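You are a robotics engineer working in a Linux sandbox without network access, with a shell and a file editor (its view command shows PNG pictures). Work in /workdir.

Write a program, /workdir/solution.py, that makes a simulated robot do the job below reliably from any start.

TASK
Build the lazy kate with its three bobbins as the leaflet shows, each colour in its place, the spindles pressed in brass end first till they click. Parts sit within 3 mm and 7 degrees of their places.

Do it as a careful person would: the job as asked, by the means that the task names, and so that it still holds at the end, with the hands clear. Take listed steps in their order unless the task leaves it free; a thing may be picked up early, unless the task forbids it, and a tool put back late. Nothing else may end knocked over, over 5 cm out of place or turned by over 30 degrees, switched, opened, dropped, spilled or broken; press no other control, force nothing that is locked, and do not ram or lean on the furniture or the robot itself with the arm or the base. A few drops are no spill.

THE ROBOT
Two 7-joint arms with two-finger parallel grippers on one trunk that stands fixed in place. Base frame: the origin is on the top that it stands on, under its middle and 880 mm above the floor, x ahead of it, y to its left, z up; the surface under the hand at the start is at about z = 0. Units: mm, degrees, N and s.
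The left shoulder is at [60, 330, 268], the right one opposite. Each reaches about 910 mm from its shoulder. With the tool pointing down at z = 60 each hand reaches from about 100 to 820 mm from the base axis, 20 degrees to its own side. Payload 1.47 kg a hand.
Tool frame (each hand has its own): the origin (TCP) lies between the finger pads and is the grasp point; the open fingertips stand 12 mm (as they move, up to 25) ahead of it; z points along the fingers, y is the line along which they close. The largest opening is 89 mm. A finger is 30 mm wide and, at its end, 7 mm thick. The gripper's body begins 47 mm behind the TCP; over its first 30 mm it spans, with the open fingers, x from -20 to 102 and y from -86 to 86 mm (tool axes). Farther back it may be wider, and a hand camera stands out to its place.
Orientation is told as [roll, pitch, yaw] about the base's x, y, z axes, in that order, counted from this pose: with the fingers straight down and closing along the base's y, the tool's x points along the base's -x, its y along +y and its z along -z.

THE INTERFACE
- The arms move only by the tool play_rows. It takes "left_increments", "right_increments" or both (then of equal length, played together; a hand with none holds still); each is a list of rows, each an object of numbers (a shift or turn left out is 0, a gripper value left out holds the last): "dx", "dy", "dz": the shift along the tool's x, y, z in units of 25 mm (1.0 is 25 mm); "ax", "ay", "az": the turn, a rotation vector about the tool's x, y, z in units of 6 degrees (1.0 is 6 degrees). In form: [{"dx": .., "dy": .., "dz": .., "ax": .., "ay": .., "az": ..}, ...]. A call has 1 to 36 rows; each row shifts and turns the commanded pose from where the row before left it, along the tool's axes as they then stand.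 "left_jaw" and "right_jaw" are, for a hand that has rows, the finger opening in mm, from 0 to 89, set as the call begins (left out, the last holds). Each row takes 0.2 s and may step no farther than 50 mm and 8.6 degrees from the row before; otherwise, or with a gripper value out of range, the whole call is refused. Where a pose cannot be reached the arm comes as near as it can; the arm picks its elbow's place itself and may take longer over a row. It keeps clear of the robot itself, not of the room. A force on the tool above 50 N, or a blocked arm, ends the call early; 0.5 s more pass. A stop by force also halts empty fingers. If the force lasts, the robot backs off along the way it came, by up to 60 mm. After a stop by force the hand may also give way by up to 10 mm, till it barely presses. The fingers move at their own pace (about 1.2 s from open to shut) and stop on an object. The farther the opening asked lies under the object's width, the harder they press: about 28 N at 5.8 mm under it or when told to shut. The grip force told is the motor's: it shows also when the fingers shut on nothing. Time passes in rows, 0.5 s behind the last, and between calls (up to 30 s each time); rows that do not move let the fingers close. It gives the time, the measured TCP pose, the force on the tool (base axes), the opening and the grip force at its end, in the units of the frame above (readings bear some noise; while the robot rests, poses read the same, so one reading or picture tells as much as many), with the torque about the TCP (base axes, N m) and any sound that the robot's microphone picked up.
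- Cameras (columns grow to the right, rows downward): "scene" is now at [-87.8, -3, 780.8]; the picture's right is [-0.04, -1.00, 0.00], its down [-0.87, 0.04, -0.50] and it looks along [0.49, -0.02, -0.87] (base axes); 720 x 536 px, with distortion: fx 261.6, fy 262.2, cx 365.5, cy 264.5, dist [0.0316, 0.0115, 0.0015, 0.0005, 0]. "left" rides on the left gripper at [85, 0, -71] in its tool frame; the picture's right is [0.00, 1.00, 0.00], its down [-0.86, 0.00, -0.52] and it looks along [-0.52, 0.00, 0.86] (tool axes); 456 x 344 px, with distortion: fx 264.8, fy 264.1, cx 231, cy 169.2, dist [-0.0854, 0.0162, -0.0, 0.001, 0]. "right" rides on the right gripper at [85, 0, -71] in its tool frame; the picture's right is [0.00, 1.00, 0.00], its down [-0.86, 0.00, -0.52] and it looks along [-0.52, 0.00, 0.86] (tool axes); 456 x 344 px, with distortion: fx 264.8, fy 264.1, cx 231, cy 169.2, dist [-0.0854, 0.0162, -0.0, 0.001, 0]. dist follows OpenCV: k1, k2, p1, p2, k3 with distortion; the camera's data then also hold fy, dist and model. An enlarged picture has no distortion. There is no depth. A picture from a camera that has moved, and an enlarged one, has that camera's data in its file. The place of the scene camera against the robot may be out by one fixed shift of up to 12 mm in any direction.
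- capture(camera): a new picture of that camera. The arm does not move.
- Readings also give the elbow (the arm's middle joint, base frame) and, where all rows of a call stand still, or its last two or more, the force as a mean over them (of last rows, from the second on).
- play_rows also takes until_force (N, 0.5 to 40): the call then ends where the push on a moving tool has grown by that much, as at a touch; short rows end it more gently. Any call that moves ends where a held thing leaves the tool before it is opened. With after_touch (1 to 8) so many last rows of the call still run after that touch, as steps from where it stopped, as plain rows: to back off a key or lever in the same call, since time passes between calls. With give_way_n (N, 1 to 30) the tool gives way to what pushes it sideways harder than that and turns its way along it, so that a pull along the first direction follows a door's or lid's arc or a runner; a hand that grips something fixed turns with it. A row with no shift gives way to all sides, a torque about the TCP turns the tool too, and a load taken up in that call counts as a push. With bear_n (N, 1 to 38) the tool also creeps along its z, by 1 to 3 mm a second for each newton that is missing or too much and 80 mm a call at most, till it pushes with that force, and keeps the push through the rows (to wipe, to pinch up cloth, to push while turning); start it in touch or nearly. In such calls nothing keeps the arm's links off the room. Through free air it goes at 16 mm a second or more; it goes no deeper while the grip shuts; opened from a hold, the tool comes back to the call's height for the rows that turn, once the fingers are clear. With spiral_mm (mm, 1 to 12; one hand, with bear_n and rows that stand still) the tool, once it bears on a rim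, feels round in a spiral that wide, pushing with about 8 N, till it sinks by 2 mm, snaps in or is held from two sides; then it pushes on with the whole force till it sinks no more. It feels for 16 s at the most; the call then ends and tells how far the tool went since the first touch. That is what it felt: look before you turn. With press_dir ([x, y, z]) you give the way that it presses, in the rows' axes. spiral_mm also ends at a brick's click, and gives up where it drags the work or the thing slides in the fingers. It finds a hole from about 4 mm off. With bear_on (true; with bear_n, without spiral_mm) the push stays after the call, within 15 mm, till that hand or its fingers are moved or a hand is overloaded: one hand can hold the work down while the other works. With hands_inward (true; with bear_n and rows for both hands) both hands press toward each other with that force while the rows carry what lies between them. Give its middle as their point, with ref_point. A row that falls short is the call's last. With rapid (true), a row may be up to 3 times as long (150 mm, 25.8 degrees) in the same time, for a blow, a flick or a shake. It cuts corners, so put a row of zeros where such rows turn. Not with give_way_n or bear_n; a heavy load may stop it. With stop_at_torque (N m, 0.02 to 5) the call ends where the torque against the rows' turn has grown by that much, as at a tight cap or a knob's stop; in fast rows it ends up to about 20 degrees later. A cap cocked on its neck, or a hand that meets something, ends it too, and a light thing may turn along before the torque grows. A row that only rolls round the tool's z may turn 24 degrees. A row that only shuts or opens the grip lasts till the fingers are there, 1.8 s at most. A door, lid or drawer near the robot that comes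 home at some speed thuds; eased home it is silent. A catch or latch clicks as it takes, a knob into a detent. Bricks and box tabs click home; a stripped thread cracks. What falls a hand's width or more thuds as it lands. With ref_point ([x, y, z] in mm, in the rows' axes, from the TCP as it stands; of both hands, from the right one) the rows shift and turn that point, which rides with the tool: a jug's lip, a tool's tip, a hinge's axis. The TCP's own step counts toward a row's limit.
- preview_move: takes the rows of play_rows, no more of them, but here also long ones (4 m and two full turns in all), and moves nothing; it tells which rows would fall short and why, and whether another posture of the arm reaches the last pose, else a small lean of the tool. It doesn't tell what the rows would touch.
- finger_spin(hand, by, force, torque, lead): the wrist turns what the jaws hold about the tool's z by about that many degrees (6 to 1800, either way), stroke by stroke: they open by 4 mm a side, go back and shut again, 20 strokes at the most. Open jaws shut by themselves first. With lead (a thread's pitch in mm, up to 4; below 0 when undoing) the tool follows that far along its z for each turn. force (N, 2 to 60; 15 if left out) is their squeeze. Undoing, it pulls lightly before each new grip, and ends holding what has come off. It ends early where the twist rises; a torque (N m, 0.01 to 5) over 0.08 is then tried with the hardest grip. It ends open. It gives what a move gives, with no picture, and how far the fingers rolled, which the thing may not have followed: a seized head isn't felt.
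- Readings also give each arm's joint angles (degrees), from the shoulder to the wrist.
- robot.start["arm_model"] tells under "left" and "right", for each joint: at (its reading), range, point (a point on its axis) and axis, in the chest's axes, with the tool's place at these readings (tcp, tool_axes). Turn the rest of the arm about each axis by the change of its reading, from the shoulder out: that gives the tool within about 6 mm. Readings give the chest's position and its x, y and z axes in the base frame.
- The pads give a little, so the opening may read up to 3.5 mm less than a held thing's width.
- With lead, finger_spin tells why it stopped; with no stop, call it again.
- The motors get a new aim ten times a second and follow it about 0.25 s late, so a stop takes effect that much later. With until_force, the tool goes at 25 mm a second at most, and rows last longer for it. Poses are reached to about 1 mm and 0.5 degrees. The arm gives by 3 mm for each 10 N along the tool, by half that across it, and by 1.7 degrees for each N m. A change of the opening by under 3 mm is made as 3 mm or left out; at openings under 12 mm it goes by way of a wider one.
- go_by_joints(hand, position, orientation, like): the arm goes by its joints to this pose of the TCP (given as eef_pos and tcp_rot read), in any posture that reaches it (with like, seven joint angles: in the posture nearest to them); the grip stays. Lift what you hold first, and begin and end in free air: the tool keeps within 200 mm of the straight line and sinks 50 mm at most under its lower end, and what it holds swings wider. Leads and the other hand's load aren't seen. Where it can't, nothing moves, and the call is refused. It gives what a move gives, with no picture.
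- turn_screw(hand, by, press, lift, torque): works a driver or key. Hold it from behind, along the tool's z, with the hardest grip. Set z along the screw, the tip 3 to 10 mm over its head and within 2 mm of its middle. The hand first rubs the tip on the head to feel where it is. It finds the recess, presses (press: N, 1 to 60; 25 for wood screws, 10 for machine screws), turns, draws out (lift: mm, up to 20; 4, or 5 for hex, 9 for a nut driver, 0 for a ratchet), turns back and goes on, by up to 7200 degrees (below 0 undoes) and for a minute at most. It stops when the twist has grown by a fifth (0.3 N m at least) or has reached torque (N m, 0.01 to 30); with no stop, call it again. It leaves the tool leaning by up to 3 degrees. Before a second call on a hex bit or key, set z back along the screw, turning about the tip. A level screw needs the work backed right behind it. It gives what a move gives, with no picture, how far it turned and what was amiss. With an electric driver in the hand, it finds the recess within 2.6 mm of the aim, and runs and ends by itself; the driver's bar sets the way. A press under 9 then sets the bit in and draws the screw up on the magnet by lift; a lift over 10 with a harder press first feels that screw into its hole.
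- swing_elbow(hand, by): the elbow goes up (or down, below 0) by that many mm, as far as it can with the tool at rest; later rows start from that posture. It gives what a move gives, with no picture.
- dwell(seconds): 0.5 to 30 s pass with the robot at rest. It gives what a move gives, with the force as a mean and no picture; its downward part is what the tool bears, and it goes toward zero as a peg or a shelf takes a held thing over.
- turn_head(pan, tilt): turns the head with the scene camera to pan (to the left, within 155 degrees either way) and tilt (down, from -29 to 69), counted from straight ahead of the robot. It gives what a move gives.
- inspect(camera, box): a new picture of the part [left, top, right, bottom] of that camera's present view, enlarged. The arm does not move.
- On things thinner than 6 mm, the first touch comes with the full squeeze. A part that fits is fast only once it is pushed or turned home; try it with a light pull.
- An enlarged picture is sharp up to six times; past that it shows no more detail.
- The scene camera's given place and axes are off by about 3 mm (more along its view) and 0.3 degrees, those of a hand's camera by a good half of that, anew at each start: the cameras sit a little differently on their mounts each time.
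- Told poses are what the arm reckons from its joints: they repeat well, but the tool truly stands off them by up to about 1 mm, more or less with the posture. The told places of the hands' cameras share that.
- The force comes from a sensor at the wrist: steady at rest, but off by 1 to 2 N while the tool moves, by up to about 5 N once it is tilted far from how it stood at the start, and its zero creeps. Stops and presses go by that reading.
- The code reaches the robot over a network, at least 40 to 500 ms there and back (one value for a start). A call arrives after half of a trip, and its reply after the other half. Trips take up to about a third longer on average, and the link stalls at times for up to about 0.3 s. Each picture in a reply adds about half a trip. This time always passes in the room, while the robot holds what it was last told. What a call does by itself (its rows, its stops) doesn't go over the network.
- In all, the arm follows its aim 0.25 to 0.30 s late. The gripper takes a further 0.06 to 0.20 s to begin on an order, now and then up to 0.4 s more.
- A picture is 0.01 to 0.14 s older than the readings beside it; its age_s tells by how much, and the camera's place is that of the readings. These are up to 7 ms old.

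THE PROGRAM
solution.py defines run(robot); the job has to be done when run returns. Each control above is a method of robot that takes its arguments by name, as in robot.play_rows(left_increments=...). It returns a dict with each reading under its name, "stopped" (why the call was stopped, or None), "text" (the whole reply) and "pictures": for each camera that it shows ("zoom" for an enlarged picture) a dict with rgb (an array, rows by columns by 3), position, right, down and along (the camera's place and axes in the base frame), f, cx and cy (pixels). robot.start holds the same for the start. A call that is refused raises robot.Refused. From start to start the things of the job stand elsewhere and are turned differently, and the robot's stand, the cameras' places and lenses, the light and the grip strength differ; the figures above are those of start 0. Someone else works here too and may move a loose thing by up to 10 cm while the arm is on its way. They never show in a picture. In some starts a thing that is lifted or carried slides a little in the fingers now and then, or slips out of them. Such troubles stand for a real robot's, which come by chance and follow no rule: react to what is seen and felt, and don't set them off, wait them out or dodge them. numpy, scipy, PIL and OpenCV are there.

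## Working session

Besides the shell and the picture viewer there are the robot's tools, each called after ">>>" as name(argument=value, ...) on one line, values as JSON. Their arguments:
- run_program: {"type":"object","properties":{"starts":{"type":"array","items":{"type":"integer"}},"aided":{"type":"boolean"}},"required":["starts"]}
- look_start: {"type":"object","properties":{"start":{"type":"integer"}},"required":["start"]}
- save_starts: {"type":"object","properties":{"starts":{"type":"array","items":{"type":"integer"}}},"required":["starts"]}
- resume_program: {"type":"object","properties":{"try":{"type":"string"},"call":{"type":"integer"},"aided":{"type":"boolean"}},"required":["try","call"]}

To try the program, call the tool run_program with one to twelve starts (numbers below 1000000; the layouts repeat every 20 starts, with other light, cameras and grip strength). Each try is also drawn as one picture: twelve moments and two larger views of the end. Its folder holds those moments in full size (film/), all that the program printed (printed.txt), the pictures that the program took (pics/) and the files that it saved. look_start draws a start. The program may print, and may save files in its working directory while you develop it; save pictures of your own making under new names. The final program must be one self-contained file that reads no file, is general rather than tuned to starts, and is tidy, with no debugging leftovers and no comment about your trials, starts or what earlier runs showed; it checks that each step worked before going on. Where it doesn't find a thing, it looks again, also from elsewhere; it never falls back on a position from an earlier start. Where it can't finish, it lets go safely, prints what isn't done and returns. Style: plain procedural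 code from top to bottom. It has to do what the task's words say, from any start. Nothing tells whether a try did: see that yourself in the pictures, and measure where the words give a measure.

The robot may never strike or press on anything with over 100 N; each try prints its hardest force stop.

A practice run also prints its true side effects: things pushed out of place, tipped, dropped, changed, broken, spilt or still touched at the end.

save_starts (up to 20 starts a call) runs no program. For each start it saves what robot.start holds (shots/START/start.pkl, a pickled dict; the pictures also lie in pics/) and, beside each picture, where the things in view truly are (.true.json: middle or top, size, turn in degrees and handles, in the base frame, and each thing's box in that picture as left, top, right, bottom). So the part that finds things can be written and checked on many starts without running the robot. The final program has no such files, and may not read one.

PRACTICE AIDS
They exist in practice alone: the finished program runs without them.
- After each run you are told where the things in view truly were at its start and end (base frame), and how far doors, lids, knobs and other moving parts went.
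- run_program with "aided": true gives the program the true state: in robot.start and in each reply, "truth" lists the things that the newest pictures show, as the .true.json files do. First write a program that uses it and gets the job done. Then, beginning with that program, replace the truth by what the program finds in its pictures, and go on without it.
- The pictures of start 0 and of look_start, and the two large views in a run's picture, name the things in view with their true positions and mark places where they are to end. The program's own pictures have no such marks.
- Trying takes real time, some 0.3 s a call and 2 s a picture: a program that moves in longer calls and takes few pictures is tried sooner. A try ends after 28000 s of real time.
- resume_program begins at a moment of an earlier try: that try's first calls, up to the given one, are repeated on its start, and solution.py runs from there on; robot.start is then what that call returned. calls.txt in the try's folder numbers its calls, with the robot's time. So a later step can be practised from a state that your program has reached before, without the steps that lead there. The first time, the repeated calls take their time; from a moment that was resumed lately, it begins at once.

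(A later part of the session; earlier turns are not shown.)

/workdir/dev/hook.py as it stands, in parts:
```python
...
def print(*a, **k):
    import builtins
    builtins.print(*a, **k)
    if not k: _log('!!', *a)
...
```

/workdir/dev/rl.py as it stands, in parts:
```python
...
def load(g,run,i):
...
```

>>> run_program(starts=[400,401,402,403,404,405,406,407,408,409,410,411])

```text
start 400: the program ran to its end; ended at 818 s after 463 calls; force stops 0; side effects: none; picture: runs/034_start400/film.png
truly, at the start (base frame, mm): felt brake pad middle [381.0, 72.0, 16.0], turned 70.0 degrees; bobbin pulley middle [279.0, 355.0, 20.0], turned -90.0 degrees; bobbin core middle [534.0, 115.0, 10.0], turned -85.0 degrees; bobbin end disc middle [340.0, -440.0, 18.0], turned -105.0 degrees; spindle knob middle [347.0, 130.0, 26.0], turned 70.0 degrees; felt brake pad middle [276.0, -256.0, 16.0], turned 98.0 degrees; bobbin pulley middle [363.0, 269.0, 20.0], turned 88.0 degrees; bobbin core middle [395.0, -47.0, 52.0], turned -101.0 degrees; bobbin end disc middle [355.0, -313.0, 18.0], turned -90.0 degrees; spindle knob middle [191.0, 121.0, 26.0], turned -124.0 degrees; felt brake pad middle [339.0, -96.0, 16.0], turned -80.0 degrees; bobbin pulley middle [268.0, 214.0, 20.0], turned -171.0 degrees; bobbin core middle [431.0, 370.0, 52.0], turned 31.0 degrees; bobbin end disc middle [355.0, -225.0, 18.0], turned -90.0 degrees; spindle knob middle [389.0, 7.0, 26.0], turned -87.0 degrees; top bar middle [435.0, -15.0, 17.0], turned -90.0 degrees
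truly, at the end (base frame, mm): felt brake pad middle [265.0, 51.0, 42.0], turned 85.0 degrees; bobbin pulley middle [266.0, 50.0, 54.0], turned -89.0 degrees; bobbin core middle [265.0, 50.0, 97.0], turned -115.0 degrees; bobbin end disc middle [265.0, 51.0, 137.0], turned -103.0 degrees; spindle knob middle [265.0, -119.0, 174.0], turned 78.0 degrees; bobbin pulley middle [265.0, -34.0, 54.0], turned 89.0 degrees; bobbin core middle [265.0, -34.0, 97.0], turned -101.0 degrees; bobbin end disc middle [265.0, -34.0, 137.0], turned -90.0 degrees; spindle knob middle [265.0, 51.0, 174.0], turned -113.0 degrees; felt brake pad middle [265.0, -34.0, 42.0], turned -9.0 degrees; bobbin pulley middle [265.0, -119.0, 54.0], turned -179.0 degrees; bobbin core middle [265.0, -120.0, 97.0], turned 31.0 degrees; bobbin end disc middle [266.0, -119.0, 137.0], turned -90.0 degrees; spindle knob middle [265.0, -34.0, 174.0], turned -88.0 degrees; top bar middle [266.0, -34.0, 155.0], turned -90.0 degrees; yarn guide post middle [202.0, -34.0, 80.0], turned -90.0 degrees
the fingers didn't get the pad
The lazy kate is built.

start 401: the program ran to its end; ended at 840 s after 452 calls; force stops 0; side effects: none; picture: runs/034_start401/film.png
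truly, at the start (base frame, mm): felt brake pad middle [365.0, 65.0, 16.0], turned -90.0 degrees; bobbin pulley middle [355.0, 243.0, 20.0], turned -90.0 degrees; bobbin core middle [417.0, 226.0, 52.0], turned 31.0 degrees; bobbin end disc middle [341.0, -454.0, 18.0], turned 85.0 degrees; spindle knob middle [274.0, 281.0, 26.0], turned -138.0 degrees; felt brake pad middle [285.0, 173.0, 16.0], turned 110.0 degrees; bobbin pulley middle [404.0, 363.0, 20.0], turned -17.0 degrees; bobbin core middle [193.0, 145.0, 52.0], turned 153.0 degrees; bobbin end disc middle [381.0, -304.0, 18.0], turned 77.0 degrees; spindle knob middle [204.0, -238.0, 26.0], turned 31.0 degrees; felt brake pad middle [346.0, -52.0, 16.0], turned -70.0 degrees; bobbin pulley middle [355.0, 155.0, 20.0], turned -90.0 degrees; bobbin core middle [353.0, 22.0, 52.0], turned -81.0 degrees; bobbin end disc middle [355.0, -225.0, 18.0], turned -90.0 degrees; spindle knob middle [245.0, -392.0, 26.0], turned -18.0 degrees; top bar middle [435.0, -15.0, 17.0], turned -90.0 degrees
truly, at the end (base frame, mm): felt brake pad middle [265.0, 51.0, 42.0], turned -64.0 degrees; bobbin pulley middle [265.0, 51.0, 54.0], turned -59.0 degrees; bobbin core middle [265.0, 50.0, 97.0], turned 31.0 degrees; bobbin end disc middle [265.0, 51.0, 137.0], turned 85.0 degrees; spindle knob middle [265.0, 51.0, 174.0], turned -141.0 degrees; felt brake pad middle [265.0, -119.0, 42.0], turned -174.0 degrees; bobbin pulley middle [266.0, -34.0, 54.0], turned -20.0 degrees; bobbin core middle [266.0, -35.0, 97.0], turned 153.0 degrees; bobbin end disc middle [266.0, -34.0, 137.0], turned 8.0 degrees; spindle knob middle [265.0, -34.0, 174.0], turned -31.0 degrees; felt brake pad middle [265.0, -34.0, 42.0], turned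 -92.0 degrees; bobbin pulley middle [265.0, -119.0, 54.0], turned -90.0 degrees; bobbin core middle [265.0, -120.0, 97.0], turned -81.0 degrees; bobbin end disc middle [265.0, -119.0, 137.0], turned -90.0 degrees; spindle knob middle [265.0, -120.0, 174.0], turned -49.0 degrees; top bar middle [266.0, -34.0, 155.0], turned -90.0 degrees
the knob slipped out of the fingers
The lazy kate is built.

start 402: the program ran to its end; ended at 753 s after 432 calls; force stops 0; side effects: none; picture: runs/034_start402/film.png
truly, at the start (base frame, mm): felt brake pad middle [210.0, 124.0, 16.0], turned -97.0 degrees; bobbin pulley middle [310.0, 246.0, 20.0], turned -89.0 degrees; bobbin core middle [431.0, 338.0, 52.0], turned 170.0 degrees; bobbin end disc middle [371.0, -419.0, 18.0], turned -136.0 degrees; spindle knob middle [360.0, 390.0, 26.0], turned -140.0 degrees; felt brake pad middle [363.0, -76.0, 16.0], turned -88.0 degrees; bobbin pulley middle [298.0, 363.0, 20.0], turned -174.0 degrees; bobbin core middle [381.0, 268.0, 52.0], turned -75.0 degrees; bobbin end disc middle [384.0, -295.0, 18.0], turned -93.0 degrees; spindle knob middle [420.0, 122.0, 26.0], turned 74.0 degrees; felt brake pad middle [337.0, -208.0, 16.0], turned 50.0 degrees; bobbin pulley middle [334.0, 149.0, 20.0], turned 162.0 degrees; bobbin core middle [234.0, 173.0, 52.0], turned -46.0 degrees; bobbin end disc middle [282.0, -347.0, 18.0], turned -96.0 degrees; spindle knob middle [199.0, -237.0, 26.0], turned 56.0 degrees; top bar middle [435.0, -15.0, 17.0], turned -90.0 degrees
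truly, at the end (base frame, mm): bobbin pulley middle [265.0, 51.0, 54.0], turned -47.0 degrees; bobbin core middle [265.0, 50.0, 97.0], turned 170.0 degrees; bobbin end disc middle [265.0, 51.0, 137.0], turned -136.0 degrees; spindle knob middle [265.0, -120.0, 174.0], turned -142.0 degrees; felt brake pad middle [265.0, -34.0, 42.0], turned -112.0 degrees; bobbin pulley middle [265.0, -34.0, 54.0], turned -173.0 degrees; bobbin core middle [265.0, -34.0, 97.0], turned -75.0 degrees; bobbin end disc middle [265.0, -35.0, 137.0], turned -144.0 degrees; spindle knob middle [265.0, 50.0, 174.0], turned 82.0 degrees; felt brake pad middle [265.0, -120.0, 42.0], turned 22.0 degrees; bobbin pulley middle [265.0, -120.0, 54.0], turned 167.0 degrees; bobbin core middle [265.0, -119.0, 97.0], turned -46.0 degrees; bobbin end disc middle [265.0, -120.0, 137.0], turned -96.0 degrees; spindle knob middle [265.0, -35.0, 174.0], turned -25.0 degrees; top bar middle [265.0, -35.0, 155.0], turned -90.0 degrees; yarn guide post middle [202.0, -34.0, 80.0], turned -90.0 degrees
The lazy kate is built.

start 403: the program ran to its end; ended at 771 s after 472 calls; force stops 0; side effects: none; picture: runs/034_start403/film.png
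truly, at the start (base frame, mm): felt brake pad middle [272.0, 329.0, 16.0], turned 105.0 degrees; bobbin pulley middle [271.0, 232.0, 20.0], turned -155.0 degrees; bobbin core middle [222.0, 105.0, 52.0], turned 154.0 degrees; bobbin end disc middle [350.0, -554.0, 6.0], turned 106.0 degrees; spindle knob middle [375.0, 45.0, 26.0], turned -58.0 degrees; felt brake pad middle [375.0, -13.0, 16.0], turned 51.0 degrees; bobbin pulley middle [364.0, 347.0, 20.0], turned 0.0 degrees; bobbin core middle [527.0, 24.0, 10.0], turned 85.0 degrees; bobbin end disc middle [399.0, -446.0, 18.0], turned 1.0 degrees; spindle knob middle [350.0, -271.0, 26.0], turned -77.0 degrees; felt brake pad middle [344.0, -129.0, 16.0], turned 13.0 degrees; bobbin pulley middle [365.0, 188.0, 20.0], turned -138.0 degrees; bobbin core middle [433.0, 71.0, 52.0], turned -163.0 degrees; bobbin end disc middle [215.0, -288.0, 18.0], turned 144.0 degrees; spindle knob middle [292.0, -327.0, 26.0], turned 69.0 degrees; top bar middle [435.0, -65.0, 17.0], turned -90.0 degrees
truly, at the end (base frame, mm): bobbin pulley middle [265.0, 0.0, 54.0], turned -156.0 degrees; bobbin core middle [265.0, 1.0, 97.0], turned 154.0 degrees; bobbin end disc middle [265.0, 1.0, 137.0], turned 127.0 degrees; spindle knob middle [265.0, 0.0, 174.0], turned -58.0 degrees; felt brake pad middle [265.0, 1.0, 42.0], turned 50.0 degrees; bobbin pulley middle [265.0, -85.0, 54.0], turned 1.0 degrees; bobbin core middle [265.0, -85.0, 97.0], turned -6.0 degrees; bobbin end disc middle [265.0, -85.0, 137.0], turned -69.0 degrees; spindle knob middle [265.0, -85.0, 174.0], turned -57.0 degrees; felt brake pad middle [265.0, -85.0, 42.0], turned -79.0 degrees; bobbin pulley middle [265.0, -170.0, 54.0], turned -136.0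 degrees; bobbin core middle [265.0, -170.0, 97.0], turned -163.0 degrees; bobbin end disc middle [265.0, -170.0, 137.0], turned 123.0 degrees; spindle knob middle [264.0, -170.0, 174.0], turned 45.0 degrees; top bar middle [265.0, -84.0, 155.0], turned -90.0 degrees; yarn guide post middle [202.0, -85.0, 80.0], turned -90.0 degrees
the pad slipped out of the fingers
the disc slipped out of the fingers
the knob slipped out of the fingers
The lazy kate is built.

start 404: the program ran to its end; ended at 713 s after 446 calls; force stops 0; side effects: none; picture: runs/034_start404/film.png
truly, at the start (base frame, mm): felt brake pad middle [357.0, 72.0, 16.0], turned 77.0 degrees; bobbin pulley middle [298.0, 398.0, 20.0], turned -56.0 degrees; bobbin core middle [282.0, 118.0, 52.0], turned 20.0 degrees; bobbin end disc middle [310.0, -460.0, 18.0], turned 131.0 degrees; spindle knob middle [295.0, 264.0, 26.0], turned 3.0 degrees; felt brake pad middle [337.0, 286.0, 16.0], turned 0.0 degrees; bobbin pulley middle [274.0, 194.0, 20.0], turned -169.0 degrees; bobbin core middle [334.0, -136.0, 52.0], turned 12.0 degrees; bobbin end disc middle [310.0, -321.0, 18.0], turned -5.0 degrees; spindle knob middle [395.0, -166.0, 26.0], turned -25.0 degrees; felt brake pad middle [229.0, -195.0, 16.0], turned 18.0 degrees; bobbin pulley middle [374.0, 162.0, 20.0], turned -78.0 degrees; bobbin core middle [439.0, 325.0, 52.0], turned 47.0 degrees; bobbin end disc middle [355.0, -225.0, 18.0], turned -90.0 degrees; spindle knob middle [188.0, -242.0, 26.0], turned -96.0 degrees; top bar middle [435.0, -15.0, 17.0], turned -90.0 degrees
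truly, at the end (base frame, mm): felt brake pad middle [265.0, 50.0, 42.0], turned 149.0 degrees; bobbin pulley middle [264.0, 51.0, 54.0], turned -59.0 degrees; bobbin core middle [264.0, 51.0, 97.0], turned 40.0 degrees; bobbin end disc middle [265.0, 50.0, 137.0], turned 131.0 degrees; spindle knob middle [264.0, 50.0, 174.0], turned 1.0 degrees; felt brake pad middle [264.0, -120.0, 42.0], turned -10.0 degrees; bobbin pulley middle [264.0, -35.0, 54.0], turned -170.0 degrees; bobbin core middle [265.0, -34.0, 97.0], turned 12.0 degrees; bobbin end disc middle [265.0, -34.0, 137.0], turned -5.0 degrees; spindle knob middle [264.0, -35.0, 174.0], turned -35.0 degrees; bobbin pulley middle [264.0, -120.0, 54.0], turned -76.0 degrees; bobbin core middle [265.0, -119.0, 97.0], turned 47.0 degrees; bobbin end disc middle [265.0, -119.0, 137.0], turned -90.0 degrees; spindle knob middle [264.0, -119.0, 174.0], turned -66.0 degrees; top bar middle [265.0, -35.0, 155.0], turned -90.0 degrees; yarn guide post middle [201.0, -35.0, 80.0], turned -90.0 degrees
the fingers didn't get the bar
The lazy kate is built.

start 405: the program ran to its end; ended at 720 s after 434 calls; force stops 0; side effects: none; picture: runs/034_start405/film.png
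truly, at the start (base frame, mm): felt brake pad middle [283.0, 221.0, 16.0], turned -97.0 degrees; bobbin pulley middle [355.0, 243.0, 20.0], turned -90.0 degrees; bobbin core middle [299.0, 401.0, 52.0], turned -98.0 degrees; bobbin end disc middle [299.0, -412.0, 18.0], turned 59.0 degrees; spindle knob middle [295.0, 348.0, 26.0], turned -46.0 degrees; felt brake pad middle [365.0, 0.0, 16.0], turned -90.0 degrees; bobbin pulley middle [424.0, 326.0, 20.0], turned -160.0 degrees; bobbin core middle [365.0, 51.0, 52.0], turned -3.0 degrees; bobbin end disc middle [288.0, -313.0, 18.0], turned 115.0 degrees; spindle knob middle [208.0, -197.0, 26.0], turned 158.0 degrees; felt brake pad middle [365.0, -65.0, 16.0], turned -90.0 degrees; bobbin pulley middle [347.0, 157.0, 20.0], turned -177.0 degrees; bobbin core middle [416.0, 247.0, 52.0], turned -44.0 degrees; bobbin end disc middle [355.0, -225.0, 18.0], turned -90.0 degrees; spindle knob middle [255.0, -215.0, 26.0], turned -57.0 degrees; top bar middle [435.0, -15.0, 17.0], turned -90.0 degrees
truly, at the end (base frame, mm): felt brake pad middle [265.0, -120.0, 42.0], turned -104.0 degrees; bobbin pulley middle [265.0, 50.0, 54.0], turned -89.0 degrees; bobbin core middle [265.0, 50.0, 97.0], turned -98.0 degrees; bobbin end disc middle [264.0, 50.0, 137.0], turned 59.0 degrees; spindle knob middle [265.0, -120.0, 174.0], turned -50.0 degrees; felt brake pad middle [265.0, 50.0, 42.0], turned -85.0 degrees; bobbin pulley middle [265.0, -35.0, 54.0], turned -136.0 degrees; bobbin core middle [265.0, -35.0, 97.0], turned -3.0 degrees; bobbin end disc middle [265.0, -35.0, 137.0], turned 115.0 degrees; spindle knob middle [265.0, 50.0, 174.0], turned 168.0 degrees; felt brake pad middle [265.0, -35.0, 42.0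], turned -75.0 degrees; bobbin pulley middle [265.0, -120.0, 54.0], turned -170.0 degrees; bobbin core middle [265.0, -120.0, 97.0], turned -44.0 degrees; bobbin end disc middle [265.0, -120.0, 137.0], turned -90.0 degrees; spindle knob middle [265.0, -35.0, 174.0], turned -68.0 degrees; top bar middle [265.0, -35.0, 155.0], turned -90.0 degrees
The lazy kate is built.

start 406: the program ran to its end; ended at 828 s after 488 calls; force stops 0; side effects: none; picture: runs/034_start406/film.png
truly, at the start (base frame, mm): felt brake pad middle [176.0, 241.0, 16.0], turned 169.0 degrees; bobbin pulley middle [355.0, 343.0, 20.0], turned -90.0 degrees; bobbin core middle [370.0, 400.0, 52.0], turned -176.0 degrees; bobbin end disc middle [329.0, -317.0, 18.0], turned 45.0 degrees; spindle knob middle [276.0, 405.0, 26.0], turned -151.0 degrees; felt brake pad middle [365.0, 100.0, 16.0], turned -90.0 degrees; bobbin pulley middle [397.0, 478.0, 20.0], turned -165.0 degrees; bobbin core middle [283.0, 358.0, 52.0], turned -33.0 degrees; bobbin end disc middle [327.0, -192.0, 18.0], turned -30.0 degrees; spindle knob middle [338.0, -10.0, 26.0], turned -172.0 degrees; felt brake pad middle [365.0, 35.0, 16.0], turned -90.0 degrees; bobbin pulley middle [355.0, 255.0, 20.0], turned -90.0 degrees; bobbin core middle [263.0, 274.0, 52.0], turned 98.0 degrees; bobbin end disc middle [433.0, -338.0, 18.0], turned -91.0 degrees; spindle knob middle [202.0, -99.0, 26.0], turned -83.0 degrees; top bar middle [435.0, 85.0, 17.0], turned -90.0 degrees
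truly, at the end (base frame, mm): bobbin pulley middle [264.0, 151.0, 54.0], turned -138.0 degrees; bobbin core middle [264.0, 150.0, 97.0], turned -176.0 degrees; bobbin end disc middle [264.0, 151.0, 137.0], turned 45.0 degrees; spindle knob middle [265.0, -19.0, 174.0], turned -144.0 degrees; felt brake pad middle [265.0, 150.0, 42.0], turned -96.0 degrees; bobbin pulley middle [265.0, 65.0, 54.0], turned -142.0 degrees; bobbin core middle [265.0, 65.0, 97.0], turned -32.0 degrees; bobbin end disc middle [265.0, 65.0, 137.0], turned -30.0 degrees; spindle knob middle [264.0, 150.0, 174.0], turned 94.0 degrees; felt brake pad middle [265.0, 65.0, 42.0], turned -84.0 degrees; bobbin pulley middle [265.0, -20.0, 54.0], turned -78.0 degrees; bobbin core middle [265.0, -20.0, 97.0], turned 98.0 degrees; bobbin end disc middle [265.0, -20.0, 137.0], turned -161.0 degrees; spindle knob middle [265.0, 65.0, 174.0], turned -75.0 degrees; top bar middle [265.0, 65.0, 155.0], turned -90.0 degrees; yarn guide post middle [202.0, 65.0, 80.0], turned -90.0 degrees
the fingers didn't get the disc
The lazy kate is built.

start 407: the program ran to its end; ended at 768 s after 436 calls; force stops 0; side effects: none; picture: runs/034_start407/film.png
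truly, at the start (base frame, mm): felt brake pad middle [295.0, 218.0, 16.0], turned -163.0 degrees; bobbin pulley middle [335.0, 125.0, 20.0], turned -2.0 degrees; bobbin core middle [390.0, 132.0, 52.0], turned 35.0 degrees; bobbin end disc middle [333.0, -567.0, 18.0], turned -25.0 degrees; spindle knob middle [417.0, 238.0, 26.0], turned -69.0 degrees; felt brake pad middle [350.0, -40.0, 16.0], turned -162.0 degrees; bobbin pulley middle [355.0, 231.0, 20.0], turned -90.0 degrees; bobbin core middle [194.0, 23.0, 52.0], turned -95.0 degrees; bobbin end disc middle [424.0, -533.0, 18.0], turned 127.0 degrees; spindle knob middle [347.0, -235.0, 26.0], turned 135.0 degrees; felt brake pad middle [478.0, 64.0, 11.0], turned -150.0 degrees; bobbin pulley middle [375.0, 314.0, 17.0], turned -132.0 degrees; bobbin core middle [336.0, 10.0, 52.0], turned -70.0 degrees; bobbin end disc middle [371.0, -340.0, 18.0], turned 89.0 degrees; spindle knob middle [341.0, -129.0, 26.0], turned -76.0 degrees; top bar middle [435.0, -115.0, 17.0], turned -90.0 degrees
truly, at the end (base frame, mm): felt brake pad middle [266.0, -220.0, 42.0], turned -133.0 degrees; bobbin pulley middle [265.0, -49.0, 54.0], turned 11.0 degrees; bobbin core middle [265.0, -49.0, 97.0], turned 35.0 degrees; bobbin end disc middle [266.0, -49.0, 137.0], turned -25.0 degrees; spindle knob middle [266.0, -219.0, 174.0], turned -50.0 degrees; felt brake pad middle [265.0, -49.0, 42.0], turned -164.0 degrees; bobbin pulley middle [265.0, -134.0, 54.0], turned -89.0 degrees; bobbin core middle [265.0, -134.0, 97.0], turned -88.0 degrees; bobbin end disc middle [265.0, -134.0, 137.0], turned 116.0 degrees; spindle knob middle [266.0, -134.0, 174.0], turned -175.0 degrees; felt brake pad middle [265.0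, -134.0, 42.0], turned 162.0 degrees; bobbin pulley middle [265.0, -219.0, 54.0], turned -162.0 degrees; bobbin core middle [265.0, -220.0, 97.0], turned -81.0 degrees; bobbin end disc middle [265.0, -219.0, 137.0], turned 69.0 degrees; spindle knob middle [265.0, -49.0, 174.0], turned -4.0 degrees; top bar middle [265.0, -134.0, 155.0], turned -90.0 degrees
the fingers didn't get the disc
The lazy kate is built.

start 408: the program ran to its end; ended at 844 s after 457 calls; force stops 0; side effects: none; picture: runs/034_start408/film.png
truly, at the start (base frame, mm): felt brake pad middle [233.0, 131.0, 16.0], turned 9.0 degrees; bobbin pulley middle [269.0, 215.0, 20.0], turned -110.0 degrees; bobbin core middle [383.0, -58.0, 52.0], turned 127.0 degrees; bobbin end disc middle [337.0, -450.0, 18.0], turned 78.0 degrees; spindle knob middle [386.0, 220.0, 26.0], turned -28.0 degrees; felt brake pad middle [368.0, 83.0, 16.0], turned -15.0 degrees; bobbin pulley middle [343.0, 299.0, 20.0], turned 94.0 degrees; bobbin core middle [444.0, 281.0, 52.0], turned -142.0 degrees; bobbin end disc middle [288.0, -288.0, 18.0], turned -80.0 degrees; spindle knob middle [453.0, -155.0, 26.0], turned 9.0 degrees; felt brake pad middle [398.0, -279.0, 16.0], turned -95.0 degrees; bobbin pulley middle [355.0, 155.0, 20.0], turned -90.0 degrees; bobbin core middle [283.0, 340.0, 52.0], turned 67.0 degrees; bobbin end disc middle [376.0, -170.0, 18.0], turned 169.0 degrees; spindle knob middle [383.0, -364.0, 26.0], turned 11.0 degrees; top bar middle [435.0, -15.0, 17.0], turned -90.0 degrees
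truly, at the end (base frame, mm): bobbin pulley middle [265.0, 51.0, 54.0], turned -108.0 degrees; bobbin core middle [265.0, 51.0, 97.0], turned 128.0 degrees; bobbin end disc middle [264.0, 51.0, 137.0], turned 79.0 degrees; spindle knob middle [265.0, 51.0, 174.0], turned -27.0 degrees; felt brake pad middle [265.0, -35.0, 42.0], turned 1.0 degrees; bobbin pulley middle [265.0, -34.0, 54.0], turned 102.0 degrees; bobbin core middle [265.0, -34.0, 97.0], turned -133.0 degrees; bobbin end disc middle [265.0, -34.0, 137.0], turned -79.0 degrees; spindle knob middle [265.0, -34.0, 174.0], turned 59.0 degrees; bobbin pulley middle [265.0, -119.0, 54.0], turned -90.0 degrees; bobbin core middle [265.0, -119.0, 97.0], turned 65.0 degrees; bobbin end disc middle [265.0, -119.0, 137.0], turned 159.0 degrees; spindle knob middle [265.0, -119.0, 174.0], turned -39.0 degrees; top bar middle [265.0, -34.0, 155.0], turned -90.0 degrees; yarn guide post middle [202.0, -34.0, 80.0], turned -90.0 degrees; bag sealer plug middle [393.0, -670.0, 85.0], turned -90.0 degrees
the pulley slipped out of the fingers
the bar slipped out of the fingers
the bar isn't in its place
The lazy kate is built.

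start 409: the program ran to its end; ended at 905 s after 481 calls; force stops 0; side effects: none; picture: runs/034_start409/film.png
truly, at the start (base frame, mm): felt brake pad middle [429.0, 273.0, 16.0], turned -151.0 degrees; bobbin pulley middle [352.0, 360.0, 20.0], turned 84.0 degrees; bobbin core middle [427.0, 334.0, 52.0], turned 81.0 degrees; bobbin end disc middle [288.0, -329.0, 18.0], turned -44.0 degrees; spindle knob middle [234.0, 220.0, 26.0], turned 154.0 degrees; felt brake pad middle [365.0, 100.0, 16.0], turned -90.0 degrees; bobbin pulley middle [395.0, 512.0, 18.0], turned -84.0 degrees; bobbin core middle [412.0, 389.0, 52.0], turned -65.0 degrees; bobbin end disc middle [276.0, -245.0, 18.0], turned 91.0 degrees; spindle knob middle [286.0, -162.0, 26.0], turned 57.0 degrees; felt brake pad middle [347.0, -10.0, 16.0], turned -45.0 degrees; bobbin pulley middle [308.0, 275.0, 20.0], turned 103.0 degrees; bobbin core middle [292.0, 339.0, 52.0], turned -35.0 degrees; bobbin end disc middle [182.0, -137.0, 18.0], turned -30.0 degrees; spindle knob middle [356.0, -138.0, 26.0], turned -120.0 degrees; top bar middle [425.0, 117.0, 17.0], turned 85.0 degrees
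truly, at the end (base frame, mm): felt brake pad middle [264.0, -20.0, 42.0], turned -159.0 degrees; bobbin pulley middle [264.0, 149.0, 54.0], turned 93.0 degrees; bobbin core middle [264.0, 150.0, 97.0], turned 81.0 degrees; bobbin end disc middle [264.0, 149.0, 137.0], turned -44.0 degrees; spindle knob middle [264.0, 149.0, 174.0], turned -26.0 degrees; felt brake pad middle [264.0, 149.0, 42.0], turned -67.0 degrees; bobbin pulley middle [264.0, 64.0, 54.0], turned -123.0 degrees; bobbin core middle [264.0, 65.0, 97.0], turned -64.0 degrees; bobbin end disc middle [264.0, 65.0, 137.0], turned 91.0 degrees; spindle knob middle [265.0, -21.0, 174.0], turned 56.0 degrees; felt brake pad middle [264.0, 64.0, 42.0], turned 63.0 degrees; bobbin pulley middle [265.0, -21.0, 54.0], turned 107.0 degrees; bobbin core middle [265.0, -20.0, 97.0], turned -35.0 degrees; bobbin end disc middle [265.0, -20.0, 137.0], turned -29.0 degrees; spindle knob middle [264.0, 64.0, 174.0], turned -122.0 degrees; top bar middle [265.0, 64.0, 155.0], turned 90.0 degrees
The lazy kate is built.

start 410: the program ran to its end; ended at 789 s after 475 calls; force stops 0; side effects: none; picture: runs/034_start410/film.png
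truly, at the start (base frame, mm): felt brake pad middle [347.0, -91.0, 16.0], turned -160.0 degrees; bobbin pulley middle [355.0, 243.0, 20.0], turned -90.0 degrees; bobbin core middle [264.0, 157.0, 52.0], turned 159.0 degrees; bobbin end disc middle [336.0, -480.0, 16.0], turned -45.0 degrees; spindle knob middle [293.0, 209.0, 26.0], turned -49.0 degrees; felt brake pad middle [190.0, 169.0, 16.0], turned 101.0 degrees; bobbin pulley middle [380.0, 343.0, 20.0], turned 115.0 degrees; bobbin core middle [321.0, 446.0, 10.0], turned 178.0 degrees; bobbin end disc middle [355.0, -313.0, 18.0], turned -90.0 degrees; spindle knob middle [294.0, -303.0, 26.0], turned -114.0 degrees; felt brake pad middle [284.0, -243.0, 16.0], turned -149.0 degrees; bobbin pulley middle [331.0, 146.0, 20.0], turned 85.0 degrees; bobbin core middle [394.0, 148.0, 52.0], turned -179.0 degrees; bobbin end disc middle [366.0, -210.0, 18.0], turned -37.0 degrees; spindle knob middle [218.0, -218.0, 26.0], turned -165.0 degrees; top bar middle [435.0, -15.0, 17.0], turned -90.0 degrees
truly, at the end (base frame, mm): felt brake pad middle [265.0, -34.0, 42.0], turned 159.0 degrees; bobbin pulley middle [265.0, 51.0, 54.0], turned -90.0 degrees; bobbin core middle [266.0, 50.0, 97.0], turned 168.0 degrees; bobbin end disc middle [265.0, 51.0, 137.0], turned -14.0 degrees; spindle knob middle [265.0, 51.0, 174.0], turned -51.0 degrees; bobbin pulley middle [265.0, -35.0, 54.0], turned 111.0 degrees; bobbin core middle [265.0, -34.0, 97.0], turned -114.0 degrees; bobbin end disc middle [265.0, -35.0, 137.0], turned -90.0 degrees; spindle knob middle [265.0, -120.0, 174.0], turned -149.0 degrees; bobbin pulley middle [265.0, -120.0, 54.0], turned 102.0 degrees; bobbin core middle [265.0, -120.0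, 97.0], turned -179.0 degrees; bobbin end disc middle [265.0, -120.0, 137.0], turned -63.0 degrees; spindle knob middle [265.0, -34.0, 174.0], turned 166.0 degrees; top bar middle [265.0, -34.0, 155.0], turned -90.0 degrees; yarn guide post middle [202.0, -35.0, 80.0], turned -90.0 degrees; steel spindle middle [265.0, 51.0, 100.0], turned -68.0 degrees
the core slipped out of the fingers
the fingers didn't get the knob
The lazy kate is built.

start 411: the program ran to its end; ended at 783 s after 453 calls; force stops 0; side effects: none; picture: runs/034_start411/film.png
truly, at the start (base frame, mm): felt brake pad middle [414.0, 383.0, 16.0], turned 11.0 degrees; bobbin pulley middle [366.0, 221.0, 20.0], turned 18.0 degrees; bobbin core middle [315.0, 397.0, 52.0], turned -24.0 degrees; bobbin end disc middle [300.0, -450.0, 18.0], turned 141.0 degrees; spindle knob middle [226.0, 166.0, 26.0], turned -127.0 degrees; felt brake pad middle [319.0, -347.0, 16.0], turned -133.0 degrees; bobbin pulley middle [334.0, 318.0, 20.0], turned -96.0 degrees; bobbin core middle [520.0, 104.0, 10.0], turned -82.0 degrees; bobbin end disc middle [413.0, -427.0, 18.0], turned 176.0 degrees; spindle knob middle [337.0, -166.0, 26.0], turned 31.0 degrees; felt brake pad middle [366.0, 10.0, 16.0], turned -128.0 degrees; bobbin pulley middle [368.0, 112.0, 20.0], turned 133.0 degrees; bobbin core middle [433.0, 320.0, 52.0], turned 104.0 degrees; bobbin end disc middle [331.0, -279.0, 18.0], turned 79.0 degrees; spindle knob middle [232.0, -204.0, 26.0], turned 57.0 degrees; top bar middle [435.0, -15.0, 17.0], turned -90.0 degrees
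truly, at the end (base frame, mm): felt brake pad middle [265.0, -120.0, 42.0], turned 61.0 degrees; bobbin pulley middle [265.0, 51.0, 54.0], turned 16.0 degrees; bobbin core middle [265.0, 50.0, 97.0], turned -24.0 degrees; bobbin end disc middle [265.0, 50.0, 137.0], turned 141.0 degrees; spindle knob middle [264.0, 50.0, 174.0], turned -128.0 degrees; bobbin pulley middle [265.0, -35.0, 54.0], turned -98.0 degrees; bobbin core middle [265.0, -34.0, 97.0], turned -89.0 degrees; bobbin end disc middle [265.0, -34.0, 137.0], turned 175.0 degrees; spindle knob middle [265.0, -35.0, 174.0], turned 137.0 degrees; felt brake pad middle [265.0, 50.0, 42.0], turned -136.0 degrees; bobbin pulley middle [265.0, -119.0, 54.0], turned 135.0 degrees; bobbin core middle [265.0, -120.0, 97.0], turned 103.0 degrees; bobbin end disc middle [265.0, -120.0, 137.0], turned 78.0 degrees; spindle knob middle [265.0, -120.0, 174.0], turned 53.0 degrees; top bar middle [265.0, -35.0, 155.0], turned -90.0 degrees; yarn guide post middle [202.0, -35.0, 80.0], turned -90.0 degrees
the pad slipped out of the fingers
the pulley slipped out of the fingers
The lazy kate is built.
```

```bash
cd /workdir; cmp solution.py bak/final1/solution.py && echo same; ls runs/034_start400 runs/034_start400/film; ls runs/034_start400/pics | wc -l; ls runs/034_start400/pics | tail -5; head -5 runs/034_start400/calls.txt | cut -c1-300; for s in $(seq 400 411); do echo $s $(grep -c -i -E "snap|click" runs/034_start$s/calls.txt); done
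```

```text
same
runs/034_start400:
calls.txt
film
film.png
pics
printed.txt
solution.py

runs/034_start400/film:
00_0s.png
01_20s.png
02_84s.png
03_109s.png
04_137s.png
05_196s.png
06_252s.png
07_351s.png
08_440s.png
09_552s.png
10_767s.png
11_818s.png
214
500_zoom.png
506_zoom.json
506_zoom.png
509_zoom.json
509_zoom.png
1 0.1 s capture
2 1.4 s play_rows
3 3.1 s go_by_joints
4 3.3 s capture
5 4.5 s play_rows
400 0
401 0
402 0
403 0
404 0
405 0
406 0
407 0
408 0
409 0
410 0
411 0
```

```bash
cd /workdir; cat > dev/fin.py <<'EOF'
import sys, glob
from PIL import Image, ImageDraw
run = sys.argv[1]
dirs = sorted(glob.glob(f'/workdir/runs/{run}_start*'))
W, H = 400, 330
sheet = Image.new('RGB', (W * 4, H * ((len(dirs) + 3) // 4)))
for i, d in enumerate(dirs):
    im = Image.open(sorted(glob.glob(d + '/film/*.png'))[-1]).convert('RGB')
    if i == 0: print(im.size)
    sx = im.size[0] / 720
    box = [int(v * sx) for v in (275, 225, 455, 373)]
    t = im.crop(box).resize((W, H), Image.LANCZOS)
    ImageDraw.Draw(t).text((4, 4), d[-3:], fill=(255, 255, 0))
    sheet.paste(t, (W * (i % 4), H * (i // 4)))
sheet.save('/workdir/m1.png')
EOF
python3 dev/fin.py 034
python3 - <<'EOF'
import glob
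from PIL import Image, ImageDraw
dirs = sorted(glob.glob('/workdir/runs/034_start*'))
W,H=400,330
sheet = Image.new('RGB', (W*4,H*3))
for i,d in enumerate(dirs):
    f=sorted(glob.glob(d+'/pics/*_zoom.png'))[-1]
    im=Image.open(f).convert('RGB'); im.thumbnail((W,H))
    ImageDraw.Draw(im).text((4,4),d[-3:],fill=(255,255,0))
    sheet.paste(im,(W*(i%4),H*(i//4)))
sheet.save('/workdir/m2.png')
EOF
```

```text
(640, 400)
```

View /workdir/m1.png

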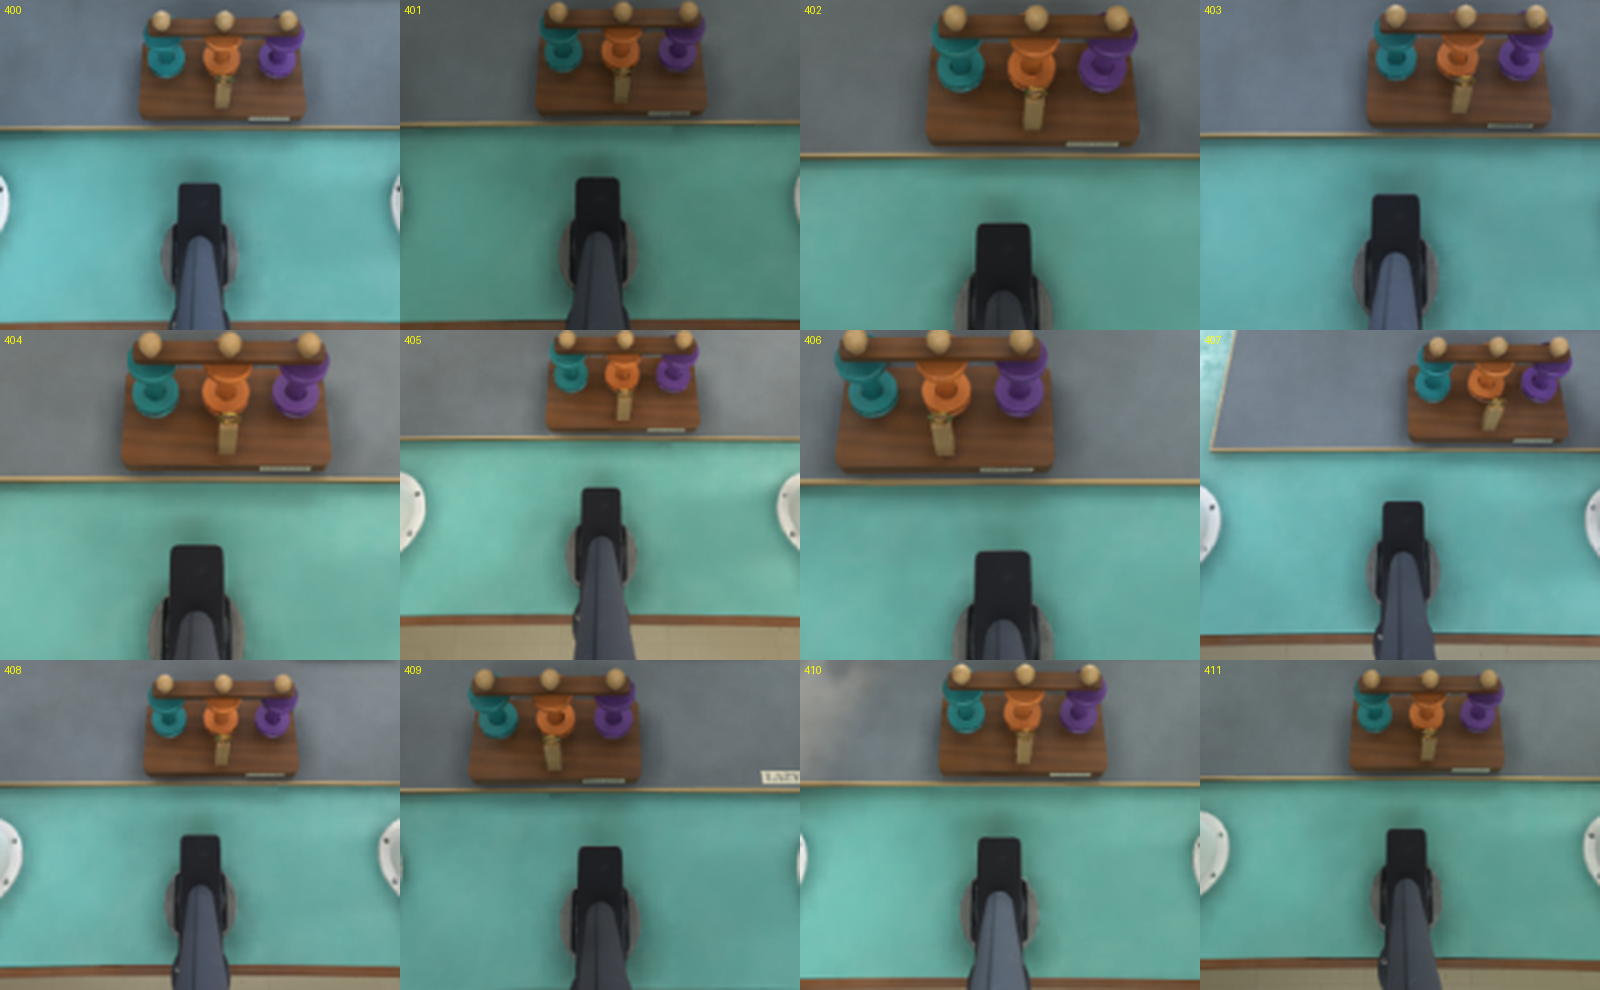

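View /workdir/m2.png

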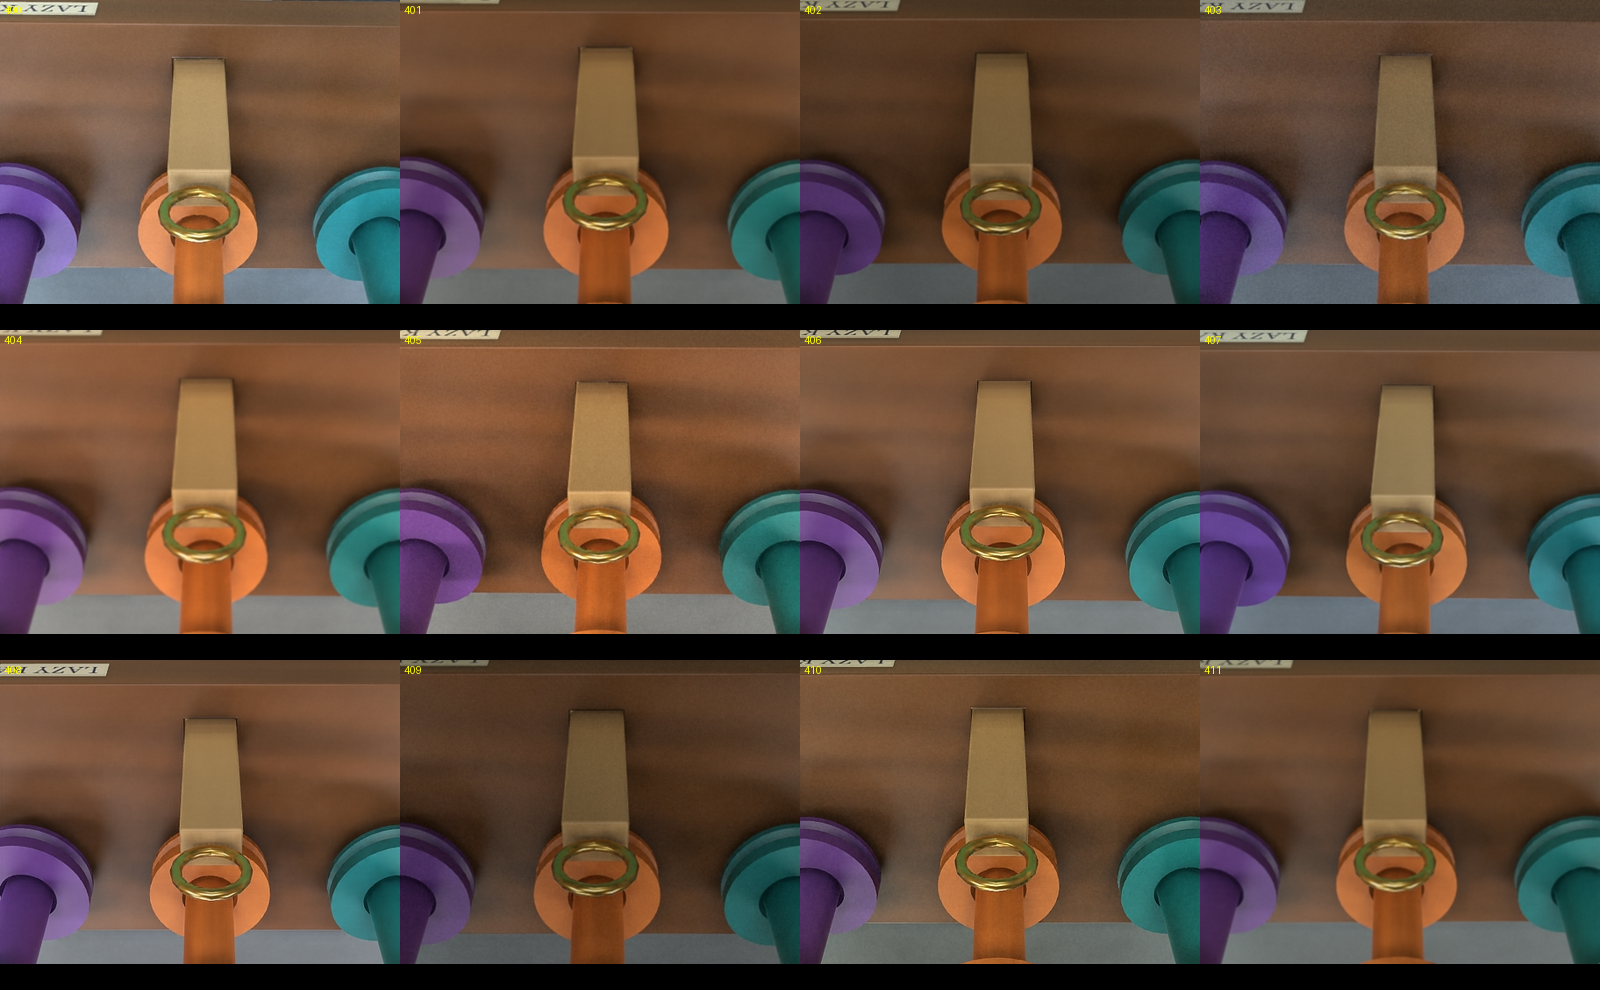

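```bash
cd /workdir; ls runs/034_start400/pics | grep png | head -12; grep -n -A28 "def colour_order" dev/p3.py; grep -n -A32 "def learn_room" dev/p5.py; for s in $(seq 400 411); do echo "-- $s"; cat runs/034_start$s/printed.txt; done
```

```text
000_left.png
000_right.png
000_scene.png
001_left.png
004_right.png
009_scene.png
010_zoom.png
013_zoom.png
015_zoom.png
019_zoom.png
024_zoom.png
027_zoom.png
324:def colour_order(view):
325-    """The bobbins' colours from left to right in the leaflet's picture of the finished kate."""
326-    panel = grid(span(-140, -72, 1), span(-45, 85, 1), [0.5])
327-    pixels = project(view, apply(STATE["fixtures"]["leaflet"]["pose"], panel))[None]
328-    weights = {colour: sample(colour_mask(view, colour), pixels)[0] for colour in ("teal", "orange", "purple")}
329-    if min(weight.sum() for weight in weights.values()) < 15:
330-        return None
331-    return sorted(weights, key=lambda colour: -np.median(panel[weights[colour] > 0.5, 1]))
44:def learn_room():
45-    """Finds the fixtures, brings all cameras into agreement on the base, and reads the leaflet's colour order."""
46-    for hand in SIDES:
47-        note_camera(hand)
48-        park(hand)
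49-    view = see_fixtures()
50-    found = {"scene": STATE["fixtures"]["base"]["pose"]}
51-    for hand in SIDES:
52-        found[hand] = calibrate(hand)
53-        park(hand)
54-    base = (found["left"][0] + found["right"][0]) / 2, Rotation.from_matrix([found[h][1] for h in SIDES]).mean().as_matrix()
55-    STATE["bias"] = {camera: base[0] - pose[0] for camera, pose in found.items()}
56-    STATE["aim"] = {hand: tool_pose(hand) for hand in SIDES}
57-    if not find_fixtures(view):
58-        see_fixtures()
59-    STATE["fixtures"]["base"]["pose"] = base
60-    lay_floor()
61-    STATE["foreign"] = cv2.distanceTransform(np.uint8(STATE["floor"] == 0), cv2.DIST_L2, 3) * CELL > 140
62-    leaflet = STATE["fixtures"]["leaflet"]
63-    for margin in (10, 60):
64-        order = colour_order(look("scene", apply(leaflet["pose"], SHAPES["leaflet"]["skin"]), margin))
65-        if order:
66-            return order
67-    raise Mishap("the leaflet's colours can't be read")
68-
69-
70-def still_there(views, thing):
71-    """Whether the pictures show a loose part where it was, or what is built hides that place."""
72-    for view in views:
73-        pixels = project(view, apply(thing["pose"], colour_points(thing["kind"])))
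74-        if in_picture(view, pixels).mean() > 0.7:
75-            if quality(view, thing) > 0.35 or refit(view, thing, 2.5)["quality"] > 0.3:
76-                return True
-- 400
the fingers didn't get the pad
The lazy kate is built.
-- 401
the knob slipped out of the fingers
The lazy kate is built.
-- 402
The lazy kate is built.
-- 403
the pad slipped out of the fingers
the disc slipped out of the fingers
the knob slipped out of the fingers
The lazy kate is built.
-- 404
the fingers didn't get the bar
The lazy kate is built.
-- 405
The lazy kate is built.
-- 406
the fingers didn't get the disc
The lazy kate is built.
-- 407
the fingers didn't get the disc
The lazy kate is built.
-- 408
the pulley slipped out of the fingers
the bar slipped out of the fingers
the bar isn't in its place
The lazy kate is built.
-- 409
The lazy kate is built.
-- 410
the core slipped out of the fingers
the fingers didn't get the knob
The lazy kate is built.
-- 411
the pad slipped out of the fingers
the pulley slipped out of the fingers
The lazy kate is built.
```

```bash
cd /workdir; python3 - <<'EOF'
import glob, json
from PIL import Image, ImageDraw
dirs = sorted(glob.glob('/workdir/runs/034_start*'))
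W,H=400,300
sheet = Image.new('RGB', (W*4,H*3))
for i,d in enumerate(dirs):
    best=None
    for f in sorted(glob.glob(d+'/pics/*_zoom.json'))[:12]:
        j=json.load(open(f))
        if j['position'][2]>700:
            p,a=j['position'],j['along']
            x=p[0]+a[0]*(120-p[2])/a[2]
            if best is None or x>best[0]: best=(x,f)
    im=Image.open(best[1][:-5]+'.png').convert('RGB'); im.thumbnail((W,H))
    ImageDraw.Draw(im).text((4,4),d[-3:],fill=(255,0,0))
    sheet.paste(im,(W*(i%4),H*(i//4)))
sheet.save('/workdir/m1.png')
EOF
grep -n -i -E "#.*(start [0-9]|run [0-9]|trial|tried|debug)|todo|truth|open\(|pickle|savez|imwrite" solution.py; grep -n "^import\|^from" solution.py; grep -c "print(" solution.py
```

```text
7:import cv2
8:import numpy as np
9:from scipy.spatial.transform import Rotation
6
```

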